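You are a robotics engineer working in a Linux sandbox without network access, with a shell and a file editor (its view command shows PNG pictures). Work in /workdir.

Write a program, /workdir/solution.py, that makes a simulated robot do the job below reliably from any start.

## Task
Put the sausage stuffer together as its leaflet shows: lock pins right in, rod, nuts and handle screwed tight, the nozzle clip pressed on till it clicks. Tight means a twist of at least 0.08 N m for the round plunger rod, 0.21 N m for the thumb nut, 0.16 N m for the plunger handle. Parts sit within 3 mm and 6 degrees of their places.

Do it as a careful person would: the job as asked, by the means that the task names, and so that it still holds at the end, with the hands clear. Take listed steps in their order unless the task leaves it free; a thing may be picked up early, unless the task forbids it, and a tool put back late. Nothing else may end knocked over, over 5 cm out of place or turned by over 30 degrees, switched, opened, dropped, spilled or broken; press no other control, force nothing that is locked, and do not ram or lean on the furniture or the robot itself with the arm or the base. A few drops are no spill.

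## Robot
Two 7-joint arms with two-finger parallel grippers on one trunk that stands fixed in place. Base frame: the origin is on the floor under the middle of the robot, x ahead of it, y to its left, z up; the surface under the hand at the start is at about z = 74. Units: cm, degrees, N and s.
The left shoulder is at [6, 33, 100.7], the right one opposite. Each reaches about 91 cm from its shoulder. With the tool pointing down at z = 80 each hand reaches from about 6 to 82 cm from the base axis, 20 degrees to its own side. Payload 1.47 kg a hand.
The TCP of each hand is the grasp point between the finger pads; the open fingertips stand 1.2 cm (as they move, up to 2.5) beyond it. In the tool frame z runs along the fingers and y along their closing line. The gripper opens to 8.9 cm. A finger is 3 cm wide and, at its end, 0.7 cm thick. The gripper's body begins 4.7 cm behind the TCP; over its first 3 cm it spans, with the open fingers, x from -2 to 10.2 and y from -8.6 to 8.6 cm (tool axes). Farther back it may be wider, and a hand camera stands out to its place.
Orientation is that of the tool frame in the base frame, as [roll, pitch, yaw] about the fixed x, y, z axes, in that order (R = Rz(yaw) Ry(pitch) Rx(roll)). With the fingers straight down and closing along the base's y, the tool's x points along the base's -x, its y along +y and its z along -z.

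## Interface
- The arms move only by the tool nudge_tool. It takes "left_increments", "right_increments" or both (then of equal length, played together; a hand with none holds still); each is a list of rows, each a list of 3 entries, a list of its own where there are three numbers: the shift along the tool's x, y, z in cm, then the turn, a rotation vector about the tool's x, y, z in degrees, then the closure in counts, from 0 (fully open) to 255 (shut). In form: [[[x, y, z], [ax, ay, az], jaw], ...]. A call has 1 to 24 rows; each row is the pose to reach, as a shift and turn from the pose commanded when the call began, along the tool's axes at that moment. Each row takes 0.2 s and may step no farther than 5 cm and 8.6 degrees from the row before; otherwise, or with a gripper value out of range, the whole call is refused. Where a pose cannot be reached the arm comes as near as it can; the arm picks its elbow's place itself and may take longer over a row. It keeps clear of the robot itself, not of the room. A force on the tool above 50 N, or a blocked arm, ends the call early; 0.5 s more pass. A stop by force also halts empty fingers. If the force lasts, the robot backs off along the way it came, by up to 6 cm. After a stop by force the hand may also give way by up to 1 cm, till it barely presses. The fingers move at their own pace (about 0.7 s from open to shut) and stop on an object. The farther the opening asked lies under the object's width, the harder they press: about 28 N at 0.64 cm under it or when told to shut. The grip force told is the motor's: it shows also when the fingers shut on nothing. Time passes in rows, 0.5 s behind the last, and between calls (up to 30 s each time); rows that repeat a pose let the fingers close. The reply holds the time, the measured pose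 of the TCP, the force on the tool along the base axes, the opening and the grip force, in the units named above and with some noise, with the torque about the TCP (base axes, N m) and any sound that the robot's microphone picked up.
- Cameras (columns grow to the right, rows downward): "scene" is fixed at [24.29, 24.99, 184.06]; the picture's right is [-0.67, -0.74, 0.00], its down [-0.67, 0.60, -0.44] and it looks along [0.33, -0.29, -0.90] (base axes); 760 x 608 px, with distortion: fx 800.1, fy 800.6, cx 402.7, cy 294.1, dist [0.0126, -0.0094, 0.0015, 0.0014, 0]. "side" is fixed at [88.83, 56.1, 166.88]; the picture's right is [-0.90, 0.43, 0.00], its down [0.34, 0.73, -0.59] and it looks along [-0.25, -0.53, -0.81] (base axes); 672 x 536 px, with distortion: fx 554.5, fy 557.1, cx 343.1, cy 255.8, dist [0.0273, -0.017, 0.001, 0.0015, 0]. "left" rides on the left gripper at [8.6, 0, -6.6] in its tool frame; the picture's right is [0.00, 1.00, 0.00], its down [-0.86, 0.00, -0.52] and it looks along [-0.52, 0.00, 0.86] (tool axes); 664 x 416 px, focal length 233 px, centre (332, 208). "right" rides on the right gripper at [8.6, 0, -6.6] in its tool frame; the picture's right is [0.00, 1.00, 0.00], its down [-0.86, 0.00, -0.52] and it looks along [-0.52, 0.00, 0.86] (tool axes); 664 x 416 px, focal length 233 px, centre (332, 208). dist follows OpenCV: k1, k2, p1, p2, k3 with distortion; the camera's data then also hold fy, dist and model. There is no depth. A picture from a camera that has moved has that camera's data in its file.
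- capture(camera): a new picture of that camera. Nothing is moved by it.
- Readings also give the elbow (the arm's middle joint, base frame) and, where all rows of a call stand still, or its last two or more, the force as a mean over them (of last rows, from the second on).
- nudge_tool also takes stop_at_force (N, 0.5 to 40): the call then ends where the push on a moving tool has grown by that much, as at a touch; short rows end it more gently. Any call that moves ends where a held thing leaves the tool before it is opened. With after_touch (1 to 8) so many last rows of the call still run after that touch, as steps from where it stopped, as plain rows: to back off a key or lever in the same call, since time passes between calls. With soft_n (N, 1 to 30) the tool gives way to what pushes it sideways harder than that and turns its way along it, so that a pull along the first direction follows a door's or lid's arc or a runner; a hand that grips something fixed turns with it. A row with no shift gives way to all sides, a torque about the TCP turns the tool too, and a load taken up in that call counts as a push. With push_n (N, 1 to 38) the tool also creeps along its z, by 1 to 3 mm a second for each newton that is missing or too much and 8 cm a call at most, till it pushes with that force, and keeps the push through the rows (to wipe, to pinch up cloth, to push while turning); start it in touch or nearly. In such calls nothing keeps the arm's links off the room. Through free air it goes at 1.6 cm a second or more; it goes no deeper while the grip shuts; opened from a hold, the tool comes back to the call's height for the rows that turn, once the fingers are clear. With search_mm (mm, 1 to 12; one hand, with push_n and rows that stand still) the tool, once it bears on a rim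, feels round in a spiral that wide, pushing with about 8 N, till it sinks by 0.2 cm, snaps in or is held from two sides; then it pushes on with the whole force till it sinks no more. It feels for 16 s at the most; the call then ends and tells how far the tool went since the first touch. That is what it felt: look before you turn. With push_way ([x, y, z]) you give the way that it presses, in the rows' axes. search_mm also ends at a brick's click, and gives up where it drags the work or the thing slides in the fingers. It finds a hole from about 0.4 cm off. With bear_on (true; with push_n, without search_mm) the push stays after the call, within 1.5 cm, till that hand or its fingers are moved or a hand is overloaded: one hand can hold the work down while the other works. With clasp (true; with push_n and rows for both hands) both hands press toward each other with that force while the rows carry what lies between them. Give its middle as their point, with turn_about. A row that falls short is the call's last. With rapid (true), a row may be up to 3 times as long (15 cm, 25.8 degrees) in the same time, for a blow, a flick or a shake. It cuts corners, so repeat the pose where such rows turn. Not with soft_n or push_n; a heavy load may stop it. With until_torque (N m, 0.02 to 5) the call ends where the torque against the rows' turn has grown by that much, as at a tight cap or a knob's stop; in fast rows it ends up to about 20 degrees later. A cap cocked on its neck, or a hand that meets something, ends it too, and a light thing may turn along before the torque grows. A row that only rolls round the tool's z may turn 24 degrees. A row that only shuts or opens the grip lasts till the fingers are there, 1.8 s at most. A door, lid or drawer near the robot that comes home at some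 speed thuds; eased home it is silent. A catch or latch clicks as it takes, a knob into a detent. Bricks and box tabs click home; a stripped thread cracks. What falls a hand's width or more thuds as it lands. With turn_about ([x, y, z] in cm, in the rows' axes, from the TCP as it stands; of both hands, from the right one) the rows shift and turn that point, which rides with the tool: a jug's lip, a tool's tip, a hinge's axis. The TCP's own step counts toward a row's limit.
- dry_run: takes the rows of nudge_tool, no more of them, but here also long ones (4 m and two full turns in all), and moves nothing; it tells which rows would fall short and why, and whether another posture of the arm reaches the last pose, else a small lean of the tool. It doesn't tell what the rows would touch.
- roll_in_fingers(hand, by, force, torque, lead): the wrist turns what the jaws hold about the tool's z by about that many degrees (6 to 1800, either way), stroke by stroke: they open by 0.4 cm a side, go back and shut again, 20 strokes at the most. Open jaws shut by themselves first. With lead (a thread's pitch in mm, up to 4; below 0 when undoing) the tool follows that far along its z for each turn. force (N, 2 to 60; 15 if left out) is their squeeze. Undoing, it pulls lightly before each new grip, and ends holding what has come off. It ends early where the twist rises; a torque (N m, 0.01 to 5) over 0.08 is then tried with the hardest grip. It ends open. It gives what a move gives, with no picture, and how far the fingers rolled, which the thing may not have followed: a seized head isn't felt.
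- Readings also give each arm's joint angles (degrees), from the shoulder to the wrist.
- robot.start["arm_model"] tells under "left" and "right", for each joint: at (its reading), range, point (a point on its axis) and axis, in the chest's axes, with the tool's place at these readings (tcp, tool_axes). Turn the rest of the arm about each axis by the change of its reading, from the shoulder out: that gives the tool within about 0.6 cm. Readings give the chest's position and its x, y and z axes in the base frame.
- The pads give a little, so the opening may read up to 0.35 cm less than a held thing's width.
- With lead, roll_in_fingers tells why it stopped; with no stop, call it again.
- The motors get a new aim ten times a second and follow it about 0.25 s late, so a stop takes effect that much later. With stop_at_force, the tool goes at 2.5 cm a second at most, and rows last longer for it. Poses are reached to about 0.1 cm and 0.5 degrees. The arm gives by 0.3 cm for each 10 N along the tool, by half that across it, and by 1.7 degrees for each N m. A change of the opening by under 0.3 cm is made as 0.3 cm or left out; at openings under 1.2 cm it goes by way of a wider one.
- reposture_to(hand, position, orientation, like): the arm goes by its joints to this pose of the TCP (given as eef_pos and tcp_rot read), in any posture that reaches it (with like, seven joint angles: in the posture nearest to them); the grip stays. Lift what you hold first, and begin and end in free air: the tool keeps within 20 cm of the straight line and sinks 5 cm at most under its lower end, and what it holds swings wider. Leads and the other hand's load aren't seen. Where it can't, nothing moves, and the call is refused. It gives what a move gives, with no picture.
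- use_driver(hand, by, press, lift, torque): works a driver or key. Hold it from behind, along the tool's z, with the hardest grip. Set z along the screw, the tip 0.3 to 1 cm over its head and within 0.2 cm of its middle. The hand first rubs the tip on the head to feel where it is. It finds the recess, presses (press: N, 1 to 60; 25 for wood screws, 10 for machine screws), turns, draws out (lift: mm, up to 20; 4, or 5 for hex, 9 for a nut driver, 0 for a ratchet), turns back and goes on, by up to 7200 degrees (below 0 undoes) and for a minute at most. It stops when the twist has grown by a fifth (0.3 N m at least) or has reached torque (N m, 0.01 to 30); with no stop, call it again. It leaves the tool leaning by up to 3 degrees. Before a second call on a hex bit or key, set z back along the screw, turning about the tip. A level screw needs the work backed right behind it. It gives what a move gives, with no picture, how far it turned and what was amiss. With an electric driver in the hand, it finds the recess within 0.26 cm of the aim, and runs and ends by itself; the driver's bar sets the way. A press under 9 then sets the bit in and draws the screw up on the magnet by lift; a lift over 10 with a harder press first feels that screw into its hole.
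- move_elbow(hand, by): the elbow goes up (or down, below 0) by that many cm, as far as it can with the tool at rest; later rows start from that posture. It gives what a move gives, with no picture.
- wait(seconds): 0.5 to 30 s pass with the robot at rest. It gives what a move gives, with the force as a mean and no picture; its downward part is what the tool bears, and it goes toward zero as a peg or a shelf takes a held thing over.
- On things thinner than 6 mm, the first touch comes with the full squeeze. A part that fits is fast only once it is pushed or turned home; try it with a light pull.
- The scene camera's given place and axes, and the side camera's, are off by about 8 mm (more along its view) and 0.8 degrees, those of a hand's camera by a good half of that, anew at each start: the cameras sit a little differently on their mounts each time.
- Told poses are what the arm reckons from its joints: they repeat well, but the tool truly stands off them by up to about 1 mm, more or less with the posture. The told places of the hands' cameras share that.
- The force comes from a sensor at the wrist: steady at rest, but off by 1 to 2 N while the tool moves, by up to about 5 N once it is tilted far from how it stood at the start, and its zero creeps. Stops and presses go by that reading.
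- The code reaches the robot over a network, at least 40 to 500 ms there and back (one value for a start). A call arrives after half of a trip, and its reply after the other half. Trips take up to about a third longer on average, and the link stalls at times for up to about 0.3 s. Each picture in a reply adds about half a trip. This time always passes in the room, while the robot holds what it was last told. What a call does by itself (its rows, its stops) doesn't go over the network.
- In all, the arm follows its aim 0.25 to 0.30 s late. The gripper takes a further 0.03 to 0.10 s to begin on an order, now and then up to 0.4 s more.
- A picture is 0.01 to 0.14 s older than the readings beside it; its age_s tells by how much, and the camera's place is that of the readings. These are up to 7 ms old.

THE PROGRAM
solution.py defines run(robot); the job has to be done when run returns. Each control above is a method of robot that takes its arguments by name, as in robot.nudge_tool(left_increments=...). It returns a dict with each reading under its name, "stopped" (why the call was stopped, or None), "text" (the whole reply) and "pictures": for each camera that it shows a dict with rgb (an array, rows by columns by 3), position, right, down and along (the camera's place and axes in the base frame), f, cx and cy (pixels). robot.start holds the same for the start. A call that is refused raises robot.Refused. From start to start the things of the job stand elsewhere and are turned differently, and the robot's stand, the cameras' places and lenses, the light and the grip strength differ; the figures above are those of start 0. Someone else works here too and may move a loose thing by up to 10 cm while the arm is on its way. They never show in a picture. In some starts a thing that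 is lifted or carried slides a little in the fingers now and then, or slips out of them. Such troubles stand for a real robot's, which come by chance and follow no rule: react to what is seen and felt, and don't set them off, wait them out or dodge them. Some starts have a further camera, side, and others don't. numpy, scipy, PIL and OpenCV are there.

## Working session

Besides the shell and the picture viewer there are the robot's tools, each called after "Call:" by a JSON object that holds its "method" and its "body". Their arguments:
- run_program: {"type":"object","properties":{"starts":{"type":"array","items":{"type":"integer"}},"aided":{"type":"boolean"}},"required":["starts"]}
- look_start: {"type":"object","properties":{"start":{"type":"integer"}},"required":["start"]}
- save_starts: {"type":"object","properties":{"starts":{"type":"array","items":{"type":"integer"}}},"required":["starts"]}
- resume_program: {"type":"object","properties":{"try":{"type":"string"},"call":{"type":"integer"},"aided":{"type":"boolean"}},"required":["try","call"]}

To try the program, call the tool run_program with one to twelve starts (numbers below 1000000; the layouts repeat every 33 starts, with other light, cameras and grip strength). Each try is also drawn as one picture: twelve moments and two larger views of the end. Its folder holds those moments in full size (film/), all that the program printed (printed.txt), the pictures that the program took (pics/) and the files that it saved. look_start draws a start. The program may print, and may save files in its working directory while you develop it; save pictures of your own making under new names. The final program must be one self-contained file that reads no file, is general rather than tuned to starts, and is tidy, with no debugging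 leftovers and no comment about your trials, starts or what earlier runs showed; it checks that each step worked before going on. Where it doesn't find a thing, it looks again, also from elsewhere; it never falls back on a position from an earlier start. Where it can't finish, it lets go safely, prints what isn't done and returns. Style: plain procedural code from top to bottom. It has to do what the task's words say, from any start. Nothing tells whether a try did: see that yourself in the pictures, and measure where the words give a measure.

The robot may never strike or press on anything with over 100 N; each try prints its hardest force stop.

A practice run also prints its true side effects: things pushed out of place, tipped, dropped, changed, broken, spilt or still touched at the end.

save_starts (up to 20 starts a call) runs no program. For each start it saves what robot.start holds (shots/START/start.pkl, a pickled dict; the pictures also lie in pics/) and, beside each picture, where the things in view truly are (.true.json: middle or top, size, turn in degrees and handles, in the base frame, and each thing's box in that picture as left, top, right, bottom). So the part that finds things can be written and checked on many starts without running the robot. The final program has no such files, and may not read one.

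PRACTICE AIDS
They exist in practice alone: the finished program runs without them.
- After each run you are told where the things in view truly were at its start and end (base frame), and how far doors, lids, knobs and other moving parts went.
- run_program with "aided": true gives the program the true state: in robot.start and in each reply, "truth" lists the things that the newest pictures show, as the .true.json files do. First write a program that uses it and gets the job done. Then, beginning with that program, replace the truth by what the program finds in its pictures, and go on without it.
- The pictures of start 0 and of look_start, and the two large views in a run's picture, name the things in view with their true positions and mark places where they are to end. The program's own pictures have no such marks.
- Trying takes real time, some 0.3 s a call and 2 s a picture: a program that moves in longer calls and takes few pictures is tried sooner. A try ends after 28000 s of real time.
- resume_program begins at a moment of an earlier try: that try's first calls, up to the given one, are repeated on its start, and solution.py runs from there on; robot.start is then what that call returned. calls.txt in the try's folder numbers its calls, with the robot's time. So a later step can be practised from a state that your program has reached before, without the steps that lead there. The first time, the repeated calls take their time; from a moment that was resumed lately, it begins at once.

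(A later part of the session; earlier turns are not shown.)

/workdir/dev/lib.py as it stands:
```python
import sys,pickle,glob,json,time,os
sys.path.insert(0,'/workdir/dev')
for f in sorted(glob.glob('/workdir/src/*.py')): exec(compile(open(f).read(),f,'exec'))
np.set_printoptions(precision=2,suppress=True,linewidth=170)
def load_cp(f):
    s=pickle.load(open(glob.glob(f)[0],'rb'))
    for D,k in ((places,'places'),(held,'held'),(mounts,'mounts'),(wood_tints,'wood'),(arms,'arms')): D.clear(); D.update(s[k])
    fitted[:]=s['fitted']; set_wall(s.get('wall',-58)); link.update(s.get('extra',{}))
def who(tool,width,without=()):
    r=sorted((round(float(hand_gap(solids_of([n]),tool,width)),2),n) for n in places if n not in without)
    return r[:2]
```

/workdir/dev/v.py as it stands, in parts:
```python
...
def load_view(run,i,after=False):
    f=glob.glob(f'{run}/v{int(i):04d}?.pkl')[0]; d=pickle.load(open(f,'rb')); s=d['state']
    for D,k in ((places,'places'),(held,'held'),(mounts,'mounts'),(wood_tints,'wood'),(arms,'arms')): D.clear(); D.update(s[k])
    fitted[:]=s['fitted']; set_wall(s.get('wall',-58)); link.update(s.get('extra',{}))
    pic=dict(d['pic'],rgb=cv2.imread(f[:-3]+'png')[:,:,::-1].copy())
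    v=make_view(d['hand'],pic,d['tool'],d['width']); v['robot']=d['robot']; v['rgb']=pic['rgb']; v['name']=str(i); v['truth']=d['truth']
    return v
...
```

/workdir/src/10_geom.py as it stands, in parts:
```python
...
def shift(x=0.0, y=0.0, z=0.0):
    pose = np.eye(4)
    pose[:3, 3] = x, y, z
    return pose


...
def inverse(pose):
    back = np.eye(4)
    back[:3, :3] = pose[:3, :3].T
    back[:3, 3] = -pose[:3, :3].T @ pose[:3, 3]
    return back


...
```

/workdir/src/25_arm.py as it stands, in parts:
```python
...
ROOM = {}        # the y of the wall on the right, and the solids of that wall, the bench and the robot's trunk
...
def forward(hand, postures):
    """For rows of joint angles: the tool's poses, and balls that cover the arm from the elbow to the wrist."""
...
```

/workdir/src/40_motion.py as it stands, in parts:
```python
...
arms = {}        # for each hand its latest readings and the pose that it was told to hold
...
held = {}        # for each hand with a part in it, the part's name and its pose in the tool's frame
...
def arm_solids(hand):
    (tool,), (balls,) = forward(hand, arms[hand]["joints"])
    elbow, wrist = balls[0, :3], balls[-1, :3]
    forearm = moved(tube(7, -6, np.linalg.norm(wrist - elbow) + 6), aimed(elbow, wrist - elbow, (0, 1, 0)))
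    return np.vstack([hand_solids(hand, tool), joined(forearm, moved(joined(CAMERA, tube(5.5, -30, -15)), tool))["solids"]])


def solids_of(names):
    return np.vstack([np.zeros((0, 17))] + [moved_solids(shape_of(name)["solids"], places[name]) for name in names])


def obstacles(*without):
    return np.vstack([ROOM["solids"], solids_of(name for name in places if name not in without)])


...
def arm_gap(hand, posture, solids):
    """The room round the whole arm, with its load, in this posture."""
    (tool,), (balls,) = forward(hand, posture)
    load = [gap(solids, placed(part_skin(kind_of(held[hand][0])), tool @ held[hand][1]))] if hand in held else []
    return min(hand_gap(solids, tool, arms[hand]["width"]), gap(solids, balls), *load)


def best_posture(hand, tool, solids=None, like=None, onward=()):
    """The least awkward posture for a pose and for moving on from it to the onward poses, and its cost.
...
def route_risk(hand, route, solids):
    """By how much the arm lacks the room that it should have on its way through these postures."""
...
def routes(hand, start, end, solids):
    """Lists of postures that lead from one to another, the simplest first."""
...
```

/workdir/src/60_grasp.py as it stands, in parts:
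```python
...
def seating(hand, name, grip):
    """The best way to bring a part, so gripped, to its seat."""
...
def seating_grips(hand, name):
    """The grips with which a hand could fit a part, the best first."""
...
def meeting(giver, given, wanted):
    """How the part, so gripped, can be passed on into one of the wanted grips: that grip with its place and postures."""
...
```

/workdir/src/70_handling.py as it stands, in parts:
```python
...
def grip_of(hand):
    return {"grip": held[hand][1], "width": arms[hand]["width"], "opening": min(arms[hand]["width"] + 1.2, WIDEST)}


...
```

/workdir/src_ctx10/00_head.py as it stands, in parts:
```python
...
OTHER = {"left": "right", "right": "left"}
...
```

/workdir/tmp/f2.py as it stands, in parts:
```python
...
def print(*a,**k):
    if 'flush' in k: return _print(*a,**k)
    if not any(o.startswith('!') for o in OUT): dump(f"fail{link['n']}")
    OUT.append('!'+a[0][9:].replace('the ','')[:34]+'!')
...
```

```bash
cd /workdir && grep -n "^\[62[4-9] \|^\[63[0-9] \|^\[64[0-9] " runs/044_start46/log.txt | grep -v "PRINT\|RECOVER" | cut -c1-250 | head -40; cat > tmp/t46.py <<'E'
exec(open('/workdir/dev/v.py').read().split("if __name__")[0])
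v=load_view('/workdir/runs/044_start46',634)
hand='right'
name='handle'
print(arms['right']['joints'], arms['left']['joints'], arms['left']['pose'][:3,3])
solids = np.vstack([obstacles(), arm_solids(OTHER[hand])])
print('gap now', arm_gap(hand, arms[hand]['joints'], solids), 'obst', arm_gap(hand, arms[hand]['joints'], obstacles()), 'other', arm_gap(hand, arms[hand]['joints'], arm_solids('left')))
for n in places: print(n, round(arm_gap(hand, arms[hand]['joints'], solids_of([n])),2), end='; ')
print()
c,goal,posture=seating(hand,name,grip_of(hand)); print(c,posture)
tool=shift(0,0,3.3)@goal@inverse(held[hand][1])
end=best_posture(hand,tool,solids,posture)[0]
print(end, arm_gap(hand,end,solids))
for i,r in enumerate(routes(hand,arms[hand]['joints'],end,solids)):
    print(i,len(r),round(route_risk(hand,r,solids),2), [tuple(np.round(forward(hand,q)[0][0,:3,3]).astype(int).tolist()) for q in r[1:-1]])
    if i>32: break
E
python3 tmp/t46.py
```

```text
1012:[624 1280s] look left
1013:[624 1280s] machine moved 0.00 0.09 0.03 -0.00 -0.00 -0.08 share 0.81
1014:[624 1280s] refit nut 2 56.43 1.94 93.37 | -0.1 -0.0 -0.1 moved 0.03 -0.12 0.01 share 0.90
1015:[624 1280s] CHECKPOINT handle
1016:[624 1280s] grip handle None cpu 0.6
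1017:[624 1280s] grip handle ('right', '43.29 30.13 76.71 | -180.0 -60.0 0.6', np.float64(13.07)) cpu 0.7
1018:[624 1280s] grip handle ('left', '42.00 24.00 77.60 | 180.0 0.0 -90.0', np.float64(0.16)) cpu 0.1
1019:[624 1280s] grip handle ('left', '48.00 33.00 77.60 | 180.0 0.0 90.0', np.float64(0.14)) cpu 0.1
1020:[624 1280s] grip handle ('left', '36.00 30.00 77.60 | 180.0 0.0 90.0', np.float64(0.62)) cpu 0.1
1021:[624 1280s] grip handle ('left', '39.00 24.00 77.60 | 180.0 0.0 -54.0', np.float64(2.14)) cpu 0.2
1022:[624 1280s] grip handle ('left', '48.00 33.00 77.60 | 180.0 0.0 126.0', np.float64(0.14)) cpu 0.1
1023:[624 1280s] grip handle ('left', '39.00 33.00 77.60 | 180.0 0.0 126.0', np.float64(0.28)) cpu 0.1
1024:[624 1280s] grip handle ('left', '39.00 21.00 77.60 | 180.0 0.0 -18.0', np.float64(0.19)) cpu 0.1
1025:[624 1280s] grip handle ('left', '48.00 30.00 77.60 | 180.0 0.0 -18.0', np.float64(0.14)) cpu 0.1
1026:[624 1280s] grip handle ('left', '39.00 30.00 77.60 | 180.0 0.0 -18.0', np.float64(0.43)) cpu 0.1
1027:[624 1280s] grip handle ('left', '45.00 27.00 77.60 | 180.0 0.0 18.0', np.float64(2.57)) cpu 0.2
1028:[624 1280s] grip handle ('left', '39.00 21.00 77.60 | 180.0 0.0 -162.0', np.float64(0.19)) cpu 0.1
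1029:[624 1280s] grip handle ('left', '36.00 30.00 77.60 | 180.0 0.0 18.0', np.float64(0.62)) cpu 0.1
1030:[624 1280s] grip handle ('left', '42.00 24.00 77.60 | -180.0 0.0 -126.0', np.float64(0.16)) cpu 0.1
1031:[624 1280s] grip handle ('left', '48.00 30.00 77.60 | -180.0 0.0 -126.0', np.float64(0.14)) cpu 0.1
1032:[624 1280s] grip handle ('left', '36.00 18.00 77.60 | -180.0 0.0 -126.0', np.float64(0.38)) cpu 0.1
1033:[624 1280s] grip handle None cpu 0.6
1034:[624 1280s] grip handle None cpu 0.6
1035:[624 1280s] grip handle None cpu 0.6
1036:[625 1289s] repos l   33.95 31.00 104.00 | -179.8 0.0 0.2 F -0.3 0.9 0.7 T -0.14 -0.05 0.01 w 4.17 0.1 q 4 -40 0 139 0 81 4 ey 75 dq 0  
1037:[626 1290s] nudge r 1r j113  34.06 -26.93 103.97 | 179.9 0.0 0.3 F 0.1 1.0 0.8 T -0.17 0.00 0.02 w 4.97 0.1 q -7 -40 14 138 9 81 2 ey 6   
1038:[627 1294s] repos r   48.20 -3.88 93.67 | 122.7 -7.7 38.0 F 0.3 2.7 0.1 T -0.27 0.03 -0.24 w 4.97 0.0 q 23 24 39 108 -67 90 54 ey 16 dq 2  
1039:[628 1296s] repos r   38.95 30.06 79.19 | 179.7 -59.9 0.9 F 0.5 1.5 -1.4 T -0.18 -0.12 -0.24 w 4.97 0.1 q 37 91 81 78 -144 106 110 ey 32 dq 6  
1040:[629 1296s] look right
1041:[629 1296s] refit handle 48.11 28.60 75.08 | -90.5 90.0 0.0 moved 0.15 -0.01 -0.00 share 0.78
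1042:[629 1296s] again handle 48.11 28.60 75.08 | -90.5 90.0 0.0 share 0.78 [('plunger handle', [48.0, 30.2, 75.1], -180.0, 90, [74.0, 76.2])]
1043:[630 1298s] nudge r 1r j113  39.91 30.03 78.66 | 179.7 -60.0 0.6 F 0.5 1.4 -1.3 T -0.17 -0.10 -0.23 w 4.97 0.1 q 37 92 80 76 -145 104 110 ey 31   
1044:[631 1300s] nudge r 8r j113 {'stop_at_force': 8} 43.40 30.09 76.73 | 179.7 -60.0 0.7 F 0.4 1.3 -1.1 T -0.17 -0.08 -0.20 w 4.97 0.2 q 37 93 78 71 -145 99 109 ey 31   
1045:[632 1302s] nudge r 1r j255  43.51 30.11 76.75 | 179.7 -60.0 0.7 F 0.5 1.4 -1.4 T -0.18 -0.13 -0.21 w 3.18 27.9 q 37 93 78 71 -145 99 109 ey 31   
1046:[633 1304s] nudge r 4r j255 {'stop_at_force': 12} 43.43 30.04 78.70 | 179.7 -59.9 0.6 F 0.6 1.4 -1.8 T -0.18 -0.08 -0.23 w 3.18 27.8 q 36 92 80 73 -145 100 108 ey 31   
1047:[634 1304s] look right
1048:[634 1304s] held handle change 0.10 0.01 0.03 -0.02 0.12 -0.01 share 0.83
1053:[634 1304s] grip handle ('left', '42.00 -3.00 77.60 | 180.0 0.0 90.0', np.float64(0.42)) cpu 0.1
1054:[634 1304s] grip handle ('left', '36.00 -9.00 77.60 | 180.0 0.0 -90.0', np.float64(0.68)) cpu 0.2
1055:[634 1304s] grip handle ('left', '60.00 -12.00 77.60 | 180.0 0.0 -90.0', np.float64(1.14)) cpu 0.1
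[  35.6   91.7   80.    73.  -145.3  100.4  108. ] [  3.8 -39.6   0.3 139.    0.   80.6   4.3] [ 33.97  30.99 104.01]
gap now 1.923248443460821 obst 1.923248443460821 other 3.5996623045688505
leaflet 1 4.0; leaflet 2 4.0; rack 4.0; nozzle 4.0; rails 4.0; cradle 4.0; clip 4.0; base 4.0; gasket 4.0; piston 4.0; seal 4.0; rod 4.0; barrel 4.0; post 2 4.0; post 1 4.0; pin 1 4.0; pin 2 4.0; crossbar 4.0; nut 1 4.0; nut 2 4.0; 
inf NoneTraceback (most recent call last):
  File "/workdir/tmp/t46.py", line 11, in <module>
    tool=shift(0,0,3.3)@goal@inverse(held[hand][1])
         ~~~~~~~~~~~~~~^~~~~
ValueError: matmul: Input operand 1 does not have enough dimensions (has 0, gufunc core with signature (n?,k),(k,m?)->(n?,m?) requires 1)
```

```bash
cd /workdir && cat > tmp/t46.py <<'E'
exec(open('/workdir/dev/v.py').read().split("if __name__")[0])
v=load_view('/workdir/runs/044_start46',634)
hand='right'
name='handle'
solids = np.vstack([obstacles(), arm_solids(OTHER[hand])])
plan = meeting(hand, grip_of(hand), seating_grips(OTHER[hand], name))
print(plan['total'], plan['offering'])
tool=plan["place"] @ inverse(held[hand][1]); posture=plan['offering']
end=best_posture(hand,tool,solids,posture)[0]
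print(end, arm_gap(hand,end,solids))
import time
t=time.time()
for i,r in enumerate(routes(hand,arms[hand]['joints'],end,solids)):
    k=route_risk(hand,r,solids)
    if i<30 or k<2.5: print(i,len(r),round(k,2), [tuple(np.round(forward(hand,q)[0][0,:3,3]).astype(int).tolist()) for q in r[1:-1]])
print(time.time()-t)
way=np.linspace(arms[hand]['joints'],end,20)
for q in way:
    print(forward(hand,q)[0][0,:3,3].round(1), round(arm_gap(hand,q,ROOM['solids']),1), round(arm_gap(hand,q,solids_of(places)),1), round(arm_gap(hand,q,arm_solids('left')),1))
E
python3 tmp/t46.py; cat src/25_arm.py | sed -n 1,153p
```

```text
2.036735357961581 [ 29.41   5.71  -6.   104.97  31.91  84.34  36.  ]
[ 29.41   5.71  -6.   104.97  31.91  84.34  36.  ] 4.0
0 2 3.0 []
1 3 3.32 [(43, 4, 79)]
2 3 3.13 [(43, 4, 86)]
3 3 3.3 [(43, 4, 93)]
4 3 2.96 [(43, 30, 85)]
5 3 3.17 [(42, -3, 108)]
6 4 3.02 [(43, 30, 85), (42, -3, 108)]
7 5 3.01 [(43, 30, 85), (44, 3, 92), (42, -3, 108)]
8 3 3.14 [(43, 30, 91)]
9 3 3.05 [(42, -3, 114)]
10 4 3.17 [(43, 30, 91), (42, -3, 114)]
11 5 3.1 [(43, 30, 91), (44, 3, 96), (42, -3, 114)]
12 3 3.2 [(43, 30, 99)]
13 3 3.02 [(42, -3, 122)]
14 4 3.2 [(43, 30, 99), (42, -3, 122)]
15 5 3.2 [(43, 30, 99), (46, 4, 103), (42, -3, 122)]
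16 3 4.07 [(43, 30, 107)]
17 3 3.16 [(39, -7, 130)]
18 4 4.07 [(43, 30, 107), (39, -7, 130)]
19 5 4.07 [(43, 30, 107), (44, 1, 110), (39, -7, 130)]
20 4 3.15 [(43, 21, 85), (51, -3, 108)]
21 5 3.15 [(43, 21, 85), (46, -8, 79), (51, -3, 108)]
22 5 3.8 [(43, 21, 85), (46, -8, 87), (51, -3, 108)]
23 5 3.37 [(43, 21, 85), (46, -8, 95), (51, -3, 108)]
24 4 4.78 [(46, 21, 100), (38, -3, 100)]
25 5 3.71 [(43, 21, 85), (46, 21, 100), (38, -3, 100)]
26 5 4.78 [(46, 21, 100), (38, -3, 100), (51, -3, 108)]
27 6 3.71 [(43, 21, 85), (46, 21, 100), (38, -3, 100), (51, -3, 108)]
28 5 3.44 [(43, 21, 85), (42, 1, 86), (51, -3, 108)]
29 7 3.71 [(43, 21, 85), (46, 21, 100), (32, 4, 92), (38, -3, 100), (51, -3, 108)]
3.3646833896636963
[43.5 30.  78.7] 1.9 4.0 3.6
[42.8 28.7 78. ] 0.8 4.0 3.1
[42.5 26.8 77.3] -0.6 4.0 2.6
[42.4 24.3 76.8] -1.7 1.5 2.1
[42.5 21.5 76.4] -2.7 -0.3 1.8
[42.8 18.4 76.4] -3.3 -0.1 1.9
[43.  15.  76.6] -3.5 0.0 2.6
[43.2 11.6 77.1] -3.5 0.1 2.8
[43.2  8.3 77.8] -3.1 -0.1 2.1
[43.   5.1 78.9] -2.4 0.1 2.4
[42.6  2.3 80.1] -1.5 0.4 3.5
[42.  -0.1 81.5] -0.5 0.4 4.0
[41.3 -2.  83.1] 0.7 1.3 4.0
[40.7 -3.4 84.8] 2.0 1.6 4.0
[40.2 -4.2 86.7] 3.6 1.4 4.0
[39.9 -4.4 88.9] 4.0 2.2 4.0
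[39.9 -4.3 91.4] 4.0 4.0 4.0
[40.3 -4.  94.4] 4.0 4.0 4.0
[41.2 -3.6 97.9] 4.0 4.0 4.0
[ 42.4  -3.5 101.9] 4.0 4.0 4.0


# ---------------------------------------------------------------- the arms

SHOULDERS = {"left": np.array([6.0, 33.0, 100.7]), "right": np.array([6.0, -33.0, 100.7])}
SIGNS = {"left": np.array([-1, 1, -1, 1, -1, 1, -1]), "right": np.ones(7)}
LOWEST, HIGHEST = np.array([-175, -116, -175, -3, -175, -95, -175]), np.array([175, 118, 175, 181, 175, 178, 175])
UPPER_ARM, FOREARM, WRIST, FLANGE = np.array([(5.25, 0, 29.3), (-7.75, 0, 34.25), (-7.6, 0, 9.7), (0, 0, 14.97)])
ELBOW_BALLS = np.array([(0, 0, 0, 6.5), (0, -8, 0, 5), (-3.5, -4.5, 5, 5), (-7.75, -1, 10, 5.2), (-7.75, 0, 15, 5), (-7.75, 0, 20, 4.8)])
WRIST_BALLS = np.array([(0, -3.5, -10, 4.4), (0, -6, -5, 4.2), (0, -6, 0, 4.5), (0, 0, 0, 6)])
WIDEST = 8.88
DOWN = turn(y=180)
ROOM = {}        # the y of the wall on the right, and the solids of that wall, the bench and the robot's trunk


def set_wall(y):
    solids = joined(box((15, 140), (-120, 120), (40, BENCH)), box((36, 140), (y - 30, y), (40, 200)), box((-30, 14), (-14, 14), (40, 150)))["solids"]
    ROOM.update(wall=y, solids=solids)


def about_y(angles):
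    return Rotation.from_rotvec(np.outer(angles, (0, 1, 0)), degrees=True).as_matrix()


def about_z(angles):
    return Rotation.from_rotvec(np.outer(angles, (0, 0, 1)), degrees=True).as_matrix()


def forward(hand, postures):
    """For rows of joint angles: the tool's poses, and balls that cover the arm from the elbow to the wrist."""
    q = (np.atleast_2d(postures) * SIGNS[hand]).T
    axes = about_z(q[0]) @ about_y(q[1]) @ about_z(q[2])
    elbows = SHOULDERS[hand] + axes @ UPPER_ARM
    axes = axes @ about_y(q[3])
    wrists = elbows + axes @ FOREARM
    mirror = (1, SIGNS[hand][0], 1)
    near = elbows[:, :, None] + axes @ (ELBOW_BALLS[:, :3] * mirror).T
    axes = axes @ about_z(q[4])
    far = wrists[:, :, None] + axes @ (WRIST_BALLS[:, :3] * mirror).T
    balls = np.tile(np.vstack([ELBOW_BALLS, WRIST_BALLS]), (len(axes), 1, 1))
    balls[:, :, :3] = np.dstack([near, far]).transpose(0, 2, 1)
    axes = axes @ about_y(q[5])
    tools = np.tile(np.eye(4), (len(axes), 1, 1))
    tools[:, :3, 3], tools[:, :3, :3] = wrists + axes @ (WRIST + FLANGE), axes @ about_z(q[6] + 180)
    return tools, balls


def wall_room(hand, postures):
    """How far the arm stays from the wall on the right."""
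    balls = forward(hand, postures)[1]
    return (balls[:, :, 1] - balls[:, :, 3]).min(1) - ROOM["wall"]


def spare_reach(hand, tool):
    """How much farther the arm could stretch at this pose of the tool."""
    x, y, z = apply(inverse(tool), SHOULDERS[hand])
    return np.linalg.norm(UPPER_ARM) + np.linalg.norm(FOREARM) - np.hypot(z + WRIST[2] + FLANGE[2], np.hypot(x, y) + WRIST[0])


def postures_for(hand, tool):
    """Rows of joint angles that give this pose, one set for each angle of the last joint."""
    last = np.tile(np.arange(-172.0, 173, 2), 2)
    branch = np.repeat((1, -1), len(last) // 2)
    palm = tool[:3, :3] @ about_z(180 - last)
    wrist = tool[:3, 3] - SHOULDERS[hand] - palm @ (WRIST + FLANGE)
    upper, fore = np.linalg.norm(UPPER_ARM), np.linalg.norm(FOREARM)
    cosine = ((wrist ** 2).sum(1) - upper ** 2 - fore ** 2) / (2 * upper * fore)
    bend = np.degrees(np.arccos(np.clip(cosine, -1, 1))) + angle_between(UPPER_ARM, FOREARM)
    local = about_y(-bend) @ UPPER_ARM + FOREARM
    hinge = palm[:, :, 1]
    level = wrist - hinge * (wrist * hinge).sum(1, keepdims=True)
    along = local[:, 2] / np.linalg.norm(level, axis=1)
    fine = (abs(cosine) < 1) & (abs(along) < 1)
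    if not fine.any():
        return np.zeros((0, 7))
    last, branch, palm, wrist, bend, local, hinge, level, along = (
        values[fine] for values in (last, branch, palm, wrist, bend, local, hinge, level, along))
    z = along[:, None] * unit(level) + (branch * np.sqrt(1 - along ** 2))[:, None] * np.cross(hinge, unit(level))
    x = (wrist - local[:, 2:] * z) / local[:, :1]
    elbow = np.stack([x, np.cross(z, x), z], axis=2)
    top, end = elbow @ about_y(-bend), elbow.transpose(0, 2, 1) @ palm
    rest = np.c_[bend, np.degrees([np.arctan2(-end[:, 0, 1], end[:, 1, 1]), np.arctan2(-end[:, 2, 0], end[:, 2, 2])]).T, last]
    rows = np.vstack([np.c_[np.degrees([np.arctan2(s * top[:, 1, 2], s * top[:, 0, 2]), s * np.arccos(np.clip(top[:, 2, 2], -1, 1)),
                                        np.arctan2(s * top[:, 2, 1], -s * top[:, 2, 0])]).T, rest] for s in SIDES]) * SIGNS[hand]
    return rows[((rows > LOWEST + 3) & (rows < HIGHEST - 3)).all(1)]


def strain(hand, postures):
    """How awkward postures are: twisted, near a joint's stop, nearly straight or near the wall."""
    margin = np.minimum(postures - LOWEST, HIGHEST - postures)
    beside = wall_room(hand, postures) if len(postures) else np.zeros(0)
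    twist = (postures[:, 2] / 45) ** 2 + (postures[:, 0] / 110) ** 2 + (postures[:, 4] / 110) ** 2
    stops = (2 * ramp(margin, 30, 5) ** 2 + 5 * ramp(margin, 14, 3) ** 2).sum(1)
    return twist + stops + 3 * ramp(postures[:, 3], 60, 25) ** 2 + np.where(beside < 2, np.inf, 3 * ramp(beside, 6, 2) ** 2)


def fingertip(width):
    """How far the fingertips stand beyond the TCP."""
    return np.sqrt(5.5 ** 2 - (width / 2 - 0.9) ** 2) - 3.0


def pad_shape(width):
    y, tip = width / 2, fingertip(width)
    return both_sides(joined(box((-1.5, 1.5), (y, y + 0.7), (tip - 4, tip)), box((-0.8, 0.8), (y + 0.6, y + 1.3), (tip - 4, tip - 0.9))))


def linkage_shape(width):
    y, tip = width / 2, fingertip(width)
    return both_sides(joined(box((-1.45, 1.45), (y + 0.2, y + 1.9), (tip - 5.2, tip - 3.8)), box((-1.2, 1.2), (y, y + 3.4), (tip - 7, tip - 5.2)),
                             box((-0.7, 0.7), (y + 2, y + 5.2), (tip - 8.6, tip - 6.3))))


HOUSING = joined(box((-2.4, 2.9), (-5.1, 5.1), (-8.2, -4.85)), box((-3.7, 3.5), (-5.1, 5.1), (-15, -8.2)),
                 box((-5.6, -3.2), (-1.7, 1.7), (-11.8, -8.2)))
CAMERA = joined(box((7.1, 10.6), (-1.2, 1.2), (-9.9, -6.7)), box((3.5, 7.5), (-0.5, 0.5), (-12.6, -9.2)))


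def skin(model, step, margin=0.0):
    """Balls all over a shape's surface, as rows of centre and radius."""
    points = []
    for solid in model["solids"]:
        xs, ys, zs = (np.linspace(-half, half, int(2 * half / step) + 2) for half in solid[12:15])
        if solid[15] < 99:
            angles = np.linspace(0, 2 * np.pi, int(6 * solid[15] / step) + 4, endpoint=False)
            grid = np.array([(solid[15] * np.cos(angle), solid[15] * np.sin(angle), z) for angle in angles for z in zs])
        else:
            grid = np.array(list(itertools.product(xs, ys, zs)))
            grid = grid[(abs(grid) > solid[12:15] - 1e-6).any(1)]
        points.append(apply(inverse(solid[:12].reshape(3, 4)), grid))
    points = np.vstack(points)
    return np.c_[points, np.full(len(points), margin)]


HOUSING_SKIN = np.vstack([skin(HOUSING, 2.1, 0.6), skin(CAMERA, 1.8, 0.5), [(0, 0, z, 5.5) for z in (-18, -22, -26)]])


@functools.lru_cache(maxsize=None)
def finger_skin(width):
    return np.vstack([skin(pad_shape(width), 0.9), skin(linkage_shape(width), 1.5, 0.3)])


@functools.lru_cache(maxsize=None)
def linkage_skin(width):
    return np.vstack([skin(linkage_shape(width), 4, 0.3), skin(joined(HOUSING, CAMERA), 9, 0.6), (0, 0, -26, 5.8)])


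@functools.lru_cache(maxsize=None)
def part_skin(kind):
    return skin(SHAPES[kind], 1.0)


def placed(balls, pose):
    return np.c_[apply(pose, balls[:, :3]), balls[:, 3]]
```

```bash
cd /workdir && cat src/66_locate.py; cat src/65_survey.py
```

```text
# ---------------------------------------------------------------- finding the things

CELL = 4.0
IN_CELL = np.array([(x, y, 0) for x, y in itertools.product(np.arange(-1.75, 2, 0.5), repeat=2)])
RAISED = {"gasket": 1.2, "seal": 1.2, "nozzle": 1.0, "post": 0.8, "rod": 0.8}      # by their rails, cradle and rack
LYING, LEANING, PROPPED = (0.6, 0.6, 0.05, 0, 0, 6), (0.6, 0.6, 0.5, 8, 8, 6), (0.6, 0.6, 0.8, 4, 4, 10)
WELL_SEEN = 0.55
OFFSETS = ((0, 0), (5, -7), (-4, 7))      # of the cameras, for the first look over the bench and for further ones
LARGEST_FIRST = ("base", "post 1", "post 2", "rod", "barrel", "piston", "nozzle", "gasket", "seal", "crossbar", "handle", "clip",
                 "pin 1", "pin 2", "nut 1", "nut 2")


def edge_maps(view):
    """For eight outward directions and each colour, how clearly the picture shows such an edge near every other pixel."""
    if "maps" not in view:
        planes = cv2.GaussianBlur(np.dstack([view["shades"], view["colours"]]), (0, 0), 0.7)
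        down, right = np.gradient(planes, axis=(0, 1))
        maps = []
        for cosine, sine in about_z(np.arange(0, 360, 45))[:, :2, 0].astype(np.float32):
            out, along = cosine * right + sine * down, cosine * down[..., :3] - sine * right[..., :3]
            clear = np.maximum(np.linalg.norm(out[..., :3], axis=2) - 0.7 * np.linalg.norm(along, axis=2), 0) / (planes[..., 0] + 12)
            tint = 0.3 + 0.9 * np.clip(-3 * out[..., 3:], -0.2, 0.8)
            tint[..., STEEL] = 0.7
            maps.append(cv2.GaussianBlur(cv2.dilate(tint * (clear / (clear + 0.04))[..., None], np.ones((3, 3))), (0, 0), 1.3)[::2, ::2])
        view["maps"] = (np.array(maps) - 0.6 * cv2.GaussianBlur(np.mean(maps, axis=0), (0, 0), 4)).astype(np.float16)
    return view["maps"]


def map_index(view, points):
    pixels = pixels_of(view, apply(inverse(camera_of(view)), points))[..., ::-1]
    return np.moveaxis(np.clip(pixels / 2 + 0.5, 0, np.array(edge_maps(view).shape[1:3]) - 1).astype(int), -1, 0)


def unexplained(view):
    """The same view with the leaflets' drawings and the edges of known things left out of its maps."""
    rows, columns = 2 * np.indices(edge_maps(view).shape[1:3])
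    rays = np.c_[(np.c_[columns.ravel(), rows.ravel()] - view["centre"]) / view["f"], np.ones(rows.size)]
    boards = solids_of(name for name in places if kind_of(name) == "leaflet")
    known = hidden(boards, camera_of(view)[:3, 3], apply(camera_of(view), 150 * rays)).reshape(rows.shape).astype(np.uint8)
    for name, pose in places.items():
        edge = outline(view, shape_of(name), pose, solids_of(other for other in places if other != name))
        known[tuple(map_index(view, apply(pose, edge["points"])))] = 1
    return dict(view, maps=edge_maps(view) * (cv2.dilate(known, np.ones((5, 5))) == 0)[..., None])


def views_of(point, views, others, count):
    """The nearest views that show a point."""
    showing = [view for view in views if on_bench(view, point[None])[1][0] and not hidden(others, camera_of(view)[:3, 3], point[None])[0]]
    return sorted(showing, key=lambda view: np.linalg.norm(camera_of(view)[:3, 3] - point))[:count]


def support(model, pose, views):
    """How well the pictures bear out a pose, for each small shift of it within its cell."""
    total, count = np.zeros(len(IN_CELL)), 12
    for view in views:
        edge = outline(view, model, pose, model["solids"][:0], thin=1 + len(model["edges"]) // 160)
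        rows, columns = map_index(view, apply(pose, edge["points"]) + IN_CELL[:, None])
        total += edge_maps(view)[np.round(heading(edge["normals"].T) / 45).astype(int) % 8, rows, columns, edge["colour"]].sum(1, dtype=float)
        count += len(edge["points"])
    return total / count


def turned(name, rests):
    """These rests in all headings that look different."""
    kind, poses = kind_of(name), []
    size = np.linalg.norm(part_skin(kind)[:, :3] - middle_of(name), axis=1).max()
    for rest in rests:
        twins = [rest @ twin @ inverse(rest) for twin in SYMMETRIES.get(kind, ()) if kind != "base"]
        period = min([heading(twin[:, 0]) % 360 for twin in twins[1:] if twin[2, 2] > 0.999], default=360)
        count = 1 if period < 20 else int(period * np.clip(size / 90, 1 / 22, 1 / 9)) + 1
        poses += [turn(z=period * step / count) @ rest for step in range(count)]
    return poses


def taken_up(name, pose):
    """Whether another thing is known to be where this one would lie."""
    others = solids_of(other for other in places if other != name)
    offsets = [apply(inverse(places[other]) @ pose, middle_of(name)) for other in places if kind_of(other) == "leaflet" and other != name]
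    return any(x > 0 and abs(y) < 23 for x, y, _ in offsets) or np.mean(distances(others, apply(pose, part_skin(kind_of(name))[:, :3])).min(0, initial=9) < 0.15) > 0.35


def looks_of(name, pose):
    """Upright steel mirrors the bench, but a post or rod that has fallen mirrors the ceiling and looks grey."""
    model = shape_of(name)
    fallen = kind_of(name) in LONG and abs(pose[2, 2]) < 0.99
    return dict(model, edges=np.insert(model["edges"][:, :13], 13, GREY, axis=1)) if fallen else model


def sweep(name, poses, views, xs=(24, 95), ys=(-60, 54)):
    """The likeliest places of a thing that lies in one of these poses, the best first."""
    model, others, found = looks_of(name, poses[0]), solids_of(other for other in places if other != name), []
    colour = np.bincount(model["edges"][:, 13].astype(int), np.where(model["edges"][:, 13] == STEEL, 0.01, 1)).argmax()
    for x, y in itertools.product(np.arange(*xs, CELL), np.arange(max(ys[0], ROOM["wall"] + 3), ys[1], CELL)):
        point = apply(shift(x, y) @ poses[0], middle_of(name))
        near = views_of(point + Z, views, others, 3)
        if near and (len(poses) < 5 or np.mean([edge_maps(view)[(..., *map_index(view, point + 1.7 * IN_CELL), colour)].max() for view in near]) > 0.3):
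            for pose in poses:
                scores = support(model, shift(x, y) @ pose, near)
                found.append((scores.max(), shift(*IN_CELL[scores.argmax()] + (x, y, 0)) @ pose))
    best = []
    for _, pose in sorted(found, key=lambda pair: -pair[0]):
        if len(best) < 8 + len(poses) // 60 and all(apart(other, pose) > 1.5 for other in best) and not taken_up(name, pose):
            best.append(pose)
    return best


def judged(name, pose, views, spread=LYING):
    """Fit a thing to the nearest pictures. Returns its pose and how well they show it."""
    middle, others = apply(pose, middle_of(name)), solids_of(other for other in places if other != name)
    near_seat = name in STEPS and np.linalg.norm(middle - apply(seat_of(name), middle_of(name))) < 2
    near = views_of(middle + Z, views, others[:0] if near_seat else others, 5)
    pose, share = fit_pose(shape_of(name), pose, near, others, spread, shift(*middle), 2)
    if looks_of(name, pose) is not shape_of(name):
        share = min(share, 1.6 * fit_pose(looks_of(name, pose), pose, near, others, np.zeros(6), pose)[1])
    return pose, 0.0 if taken_up(name, pose) and not (near_seat and entered(name, pose)) else share


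def belief(name, pose, share):
    """A lost part is more likely near where it was than far from there."""
    return share - (0.12 * ramp(np.linalg.norm(pose[:2, 3] - lost[name][:2, 3]), 15, 50) if share and name in lost else 0)


def best_judged(name, poses, views, spread=LYING):
    return max((judged(name, pose, views, spread) for pose in poses), key=lambda result: belief(name, *result), default=(None, 0.0))


def rolled_right(name, pose, views):
    """A post that has fallen may be turned any way, which only the holes for its pin give away. If they are hidden, it is as it was."""
    strip = np.stack(np.meshgrid(0.7, np.linspace(-0.25, 0.25, 7), np.linspace(0.7, 3.5, 29)), axis=-1)[:, 0]
    others, votes = solids_of(other for other in places if other != name), 0.0
    for sign, side in ((1, pose), (-1, pose @ turn(z=90)), (1, pose @ turn(z=180)), (-1, pose @ turn(z=270))):
        hole = apply(side, (0.9, 0, 2.1))
        facing = [view for view in views if unit(camera_of(view)[:3, 3] - hole) @ side[:3, 0] > 0.6]
        shades = [sample(view["shades"], on_bench(view, apply(side, strip))[0])[..., 0] for view in views_of(hole, facing, others, 3)]
        votes += sign * sum(np.clip(0.7 - shade[:, 10:19].min() / np.median(shade), -0.2, 0.2) for shade in shades)
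        votes += sign * 0.04 * abs(side[:3, 0] @ lost[name][:3, 0])
    return pose if votes > 0 else pose @ turn(z=90)


def guesses(name, views):
    """Poses in which a part may be, and how freely to fit them: as in the kit, lying in another way, on top of something, propped up."""
    rests, kind = rests_of(name), kind_of(name)
    seats = [seat_of(name) @ shift(z=up) @ turn(z=angle) for up in (0, 0.7) for angle in range(0, 180, 20 if kind == "handle" else 180)]
    usual = [shift(z=RAISED[kind]) @ resting(name, np.eye(4))] if kind in RAISED else [rests.pop(0)]
    yield sweep(name, turned(name, usual), views), LYING
    views = [unexplained(view) for view in views] if kind in LONG else views
    if rests:
        yield sweep(name, turned(name, rests), views) + seats, LYING
    yield sweep(name, turned(name, [shift(z=1.4) @ rest for rest in rests_of(name)]), views) + seats, LEANING
    if kind in LONG:
        x, y = lost[name][:2, 3]
        tilts = [turn(z=137.5 * count) @ turn(y=np.degrees(np.arccos(1 - count / 500))) for count in range(6, 670)]
        poses = sweep(name, [shift(z=0.5) @ resting(name, tilt) for tilt in tilts], views, (x - 14, x + 15), (y - 14, y + 15))
        yield [pose @ shift(z=along) @ turn(z=angle) for pose in poses for along in (-0.4, 0.9) for angle in (0, 45)], PROPPED


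def find(name, views, wanted):
    """Search for a part, which the pictures have to show as well as is wanted."""
    pose, share = None, 0.0
    for poses, spread in guesses(name, views):
        other, better = best_judged(name, poses, views, spread)
        if belief(name, other, better) > belief(name, pose, share) + (0.02 if spread == LYING else 0.08):
            pose, share = other, better
        if share > 0.72:
            break
    if share > wanted:
        if name == "base":
            pose = min((pose @ twin for twin in TWO_WAYS), key=lambda twin: apart(twin, places[name]))
            places.update({part: pose @ SEATS[part] for part in fitted})
        places[name] = rolled_right(name, pose, views) if kind_of(name) == "post" else pose
        del lost[name]


def look_again(name, view, spread=ON_BENCH):
    """Where a close picture shows a part, which may have been moved, and how well. The rack is fitted as a whole, as its parts hide each other."""
    racked = [part for part in IN_RACK if {part, "rack"} <= set(places) and distances(solids_of(["rack"]), [apply(places[part], Z)]).min() < 0]
    if name in racked and refit_group(["rack"] + racked, view, (0.3, 0.3, 0.05, 0, 0, 1.5)) > 0.45:
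        return refit(name, [view], (0.08, 0.08, 0.02, 0, 0, 3))[0], 1.0
    pose, share = refit(name, [view], spread)
    if share < 0.72 and spread == ON_BENCH:
        x, y, _ = apply(places[name], middle_of(name))
        nearby = sweep(name, turned(name, [shift(-x, -y) @ places[name]]), [view], (x - 12, x + 13), (y - 12, y + 13))
        other, better = best_judged(name, [pose] + nearby, [view])
        if better > max(share + 0.15, WELL_SEEN):
            return other, better
    return pose, share


def take_stock(views, wanted=WELL_SEEN):
    """Check each loose part against the pictures, and search for those that are not where they were."""
    for name in loose_parts():
        pose, share = judged(name, places[name], views)
        if share > WELL_SEEN:
            places[name] = pose
        elif 0 < share < 0.4:
            note_lost(name, places[name])
    for name in LARGEST_FIRST:
        if name in lost:
            find(name, views, wanted)


def find_lost():
    """Look over the whole bench and then closely where a part was last, and again from elsewhere, till all are found."""
    for offset, wanted in zip(OFFSETS, (0.68, 0.62, WELL_SEEN)):
        places.update({"missing " + name: shift(*last[:2, 3], BENCH + 1.5 + 2 * middle_of(name)[2]) for name, last in lost.items()})
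        views = bench_views("left", offset) + bench_views("right", offset)
        for point in [np.r_[last[:2, 3], BENCH + 2] for last in lost.values() if any(offset)]:
            views += close_views("left", point) + close_views("right", point)
        for name in lost:
            del places["missing " + name]
        take_stock(views, wanted)
        if not lost:
            return
    raise Trouble("the " + " and the ".join(lost) + " cannot be found")


def find_base(views):
    """The base is the first thing to be found, as it tells how the cameras sit on the hands."""
    for pose in sweep("base", turned("base", rests_of("base")), views)[:3]:
        places["base"] = pose
        mounts.update({hand: MOUNT for hand in HANDS})
        calibrate(views)
        pose, share = best_judged("base", [places["base"] @ twin for twin in TWO_WAYS], views)
        if share > WELL_SEEN:
            places["base"] = pose
            return True
    places.clear()
    return False


def find_fixtures(views):
    """The leaflets, and the rack with what stands in it."""
    for name in ("leaflet 1", "leaflet 2"):
        poses = [resting(name, turn(z=yaw)) for yaw in range(-18, 19, 3)]
        pose, share = best_judged(name, sweep(name, poses, views, (68, 98), (-40, 84)), views)
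        places.update({name: pose} if share > 0.45 else {})
    pose, share = best_judged("full_rack", sweep("full_rack", turned("full_rack", rests_of("full_rack")), views), views)
    if share > 0.45:
        places.update({name: pose @ stand for name, stand in IN_RACK.items()}, rack=pose)


def survey():
    """Find everything on the bench."""
    views = []
    for offset in OFFSETS:
        places.clear()
        places["unknown"] = shift(z=BENCH)
        views += bench_views("left", offset) + bench_views("right", offset)
        del places["unknown"]
        if find_base(views):
            break
    else:
        raise Trouble("the base cannot be found")
    find_fixtures(views)
    lost.update({name: shift(*MEETING_PLACE) for name in SEATS if name not in places})
    take_stock(views)
    if lost:
        find_lost()
    gasket, seal = places["gasket"][:3, 3], places["seal"][:3, 3]
    places["rails"] = shift(*(0.53 * gasket + 0.47 * seal)[:2], BENCH) @ turn(z=heading(gasket - seal) - 90)
    places["cradle"] = shift(*places["nozzle"][:2, 3], BENCH) @ turn(z=heading(places["nozzle"][:3, 0]))
    for hand in ("right", "left"):
        views += close_views(hand, apply(places["base"], (-1, 0, 4)))
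    calibrate(views)
    for kind in ("post", "pin", "nut"):
        places[kind + " 2"], places[kind + " 1"] = sorted((places[kind + " 1"], places[kind + " 2"]), key=lambda pose: pose[1, 3])


# ---------------------------------------------------------------- looking round

def look_from(hand, tools):
    """Take a picture from the first of these poses that the hand can get to. Returns a list of it, or an empty one."""
    solids = np.vstack([obstacles(), arm_solids(OTHER[hand])])
    for tool in tools:
        if spare_reach(hand, tool) > 1.5 and hand_gap(solids, tool, WIDEST) > 3 and best_posture(hand, tool, solids)[1] < 6:
            travel(hand, tool)
            return [look(hand)]
    return []


def bench_views(hand, offset):
    """Pictures of a hand's half of the bench."""
    make_way_for(hand)
    if hand not in held:
        set_jaws(hand, WIDEST)
    views = []
    side = np.sign(SHOULDERS[hand][1])
    for x, y, tilt, yaw in ((39, 12, 0, 0), (56, 13, 15, 5), (57, 30, 15, 20), (39, 29, 0, 25)):
        views += look_from(hand, (shift(x - back + offset[0], side * (y + offset[1]), 102 + up) @ turn(z=-side * yaw) @ turn(y=-tilt) @ DOWN
                                  for back, up in ((0, 0), (0, 4), (4, 8), (10, 8))))
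    return views


def close_views(hand, point):
    """Pictures of a place from several sides."""
    make_way_for(hand)
    ahead, views = heading(point - SHOULDERS[hand]), []
    for bearing, roll, slants in ((ahead, 0, range(30, 70, 5)), (ahead, 180, range(-10, 40, 5)), (ahead * 2.5, 0, range(55, 80, 5))):
        views += look_from(hand, (viewpoint(point, distance, way, slant, roll) for way in (bearing, 0) for slant in slants for distance in (21, 25)))
    return views


def on_bench(view, grid):
    """The pixels of a grid of points, and which of these the picture shows."""
    seen = apply(inverse(camera_of(view)), grid)
    pixels = pixels_of(view, seen)
    shown = (seen[..., 2] > 1) & (pixels > 0).all(-1) & (pixels < view["shades"].shape[1::-1]).all(-1)
    shown[shown] = ~hidden(view["robot"], camera_of(view)[:3, 3], grid[shown], margin=-0.3)
    return pixels, shown


def find_wall(view):
    """The wall stands where the bench's wood ends on the right, and no nearer than the elbow is now."""
    ys = np.arange(-42, -70, -0.2)
    pixels, shown = on_bench(view, np.stack(np.meshgrid(np.arange(30, 60), ys, BENCH), axis=-1)[:, :, 0])
    shades = sample(view["shades"], pixels)
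    warmth = np.ma.median(np.ma.array(shades[..., 1:].sum(2) / (shades[..., 0] + 12), mask=~shown), axis=1)
    edge = ys[3 + (warmth[:-6] - warmth[6:]).argmax()]
    set_wall(0)
    set_wall(min(edge, wall_room("right", arms["right"]["joints"])[0]))
```

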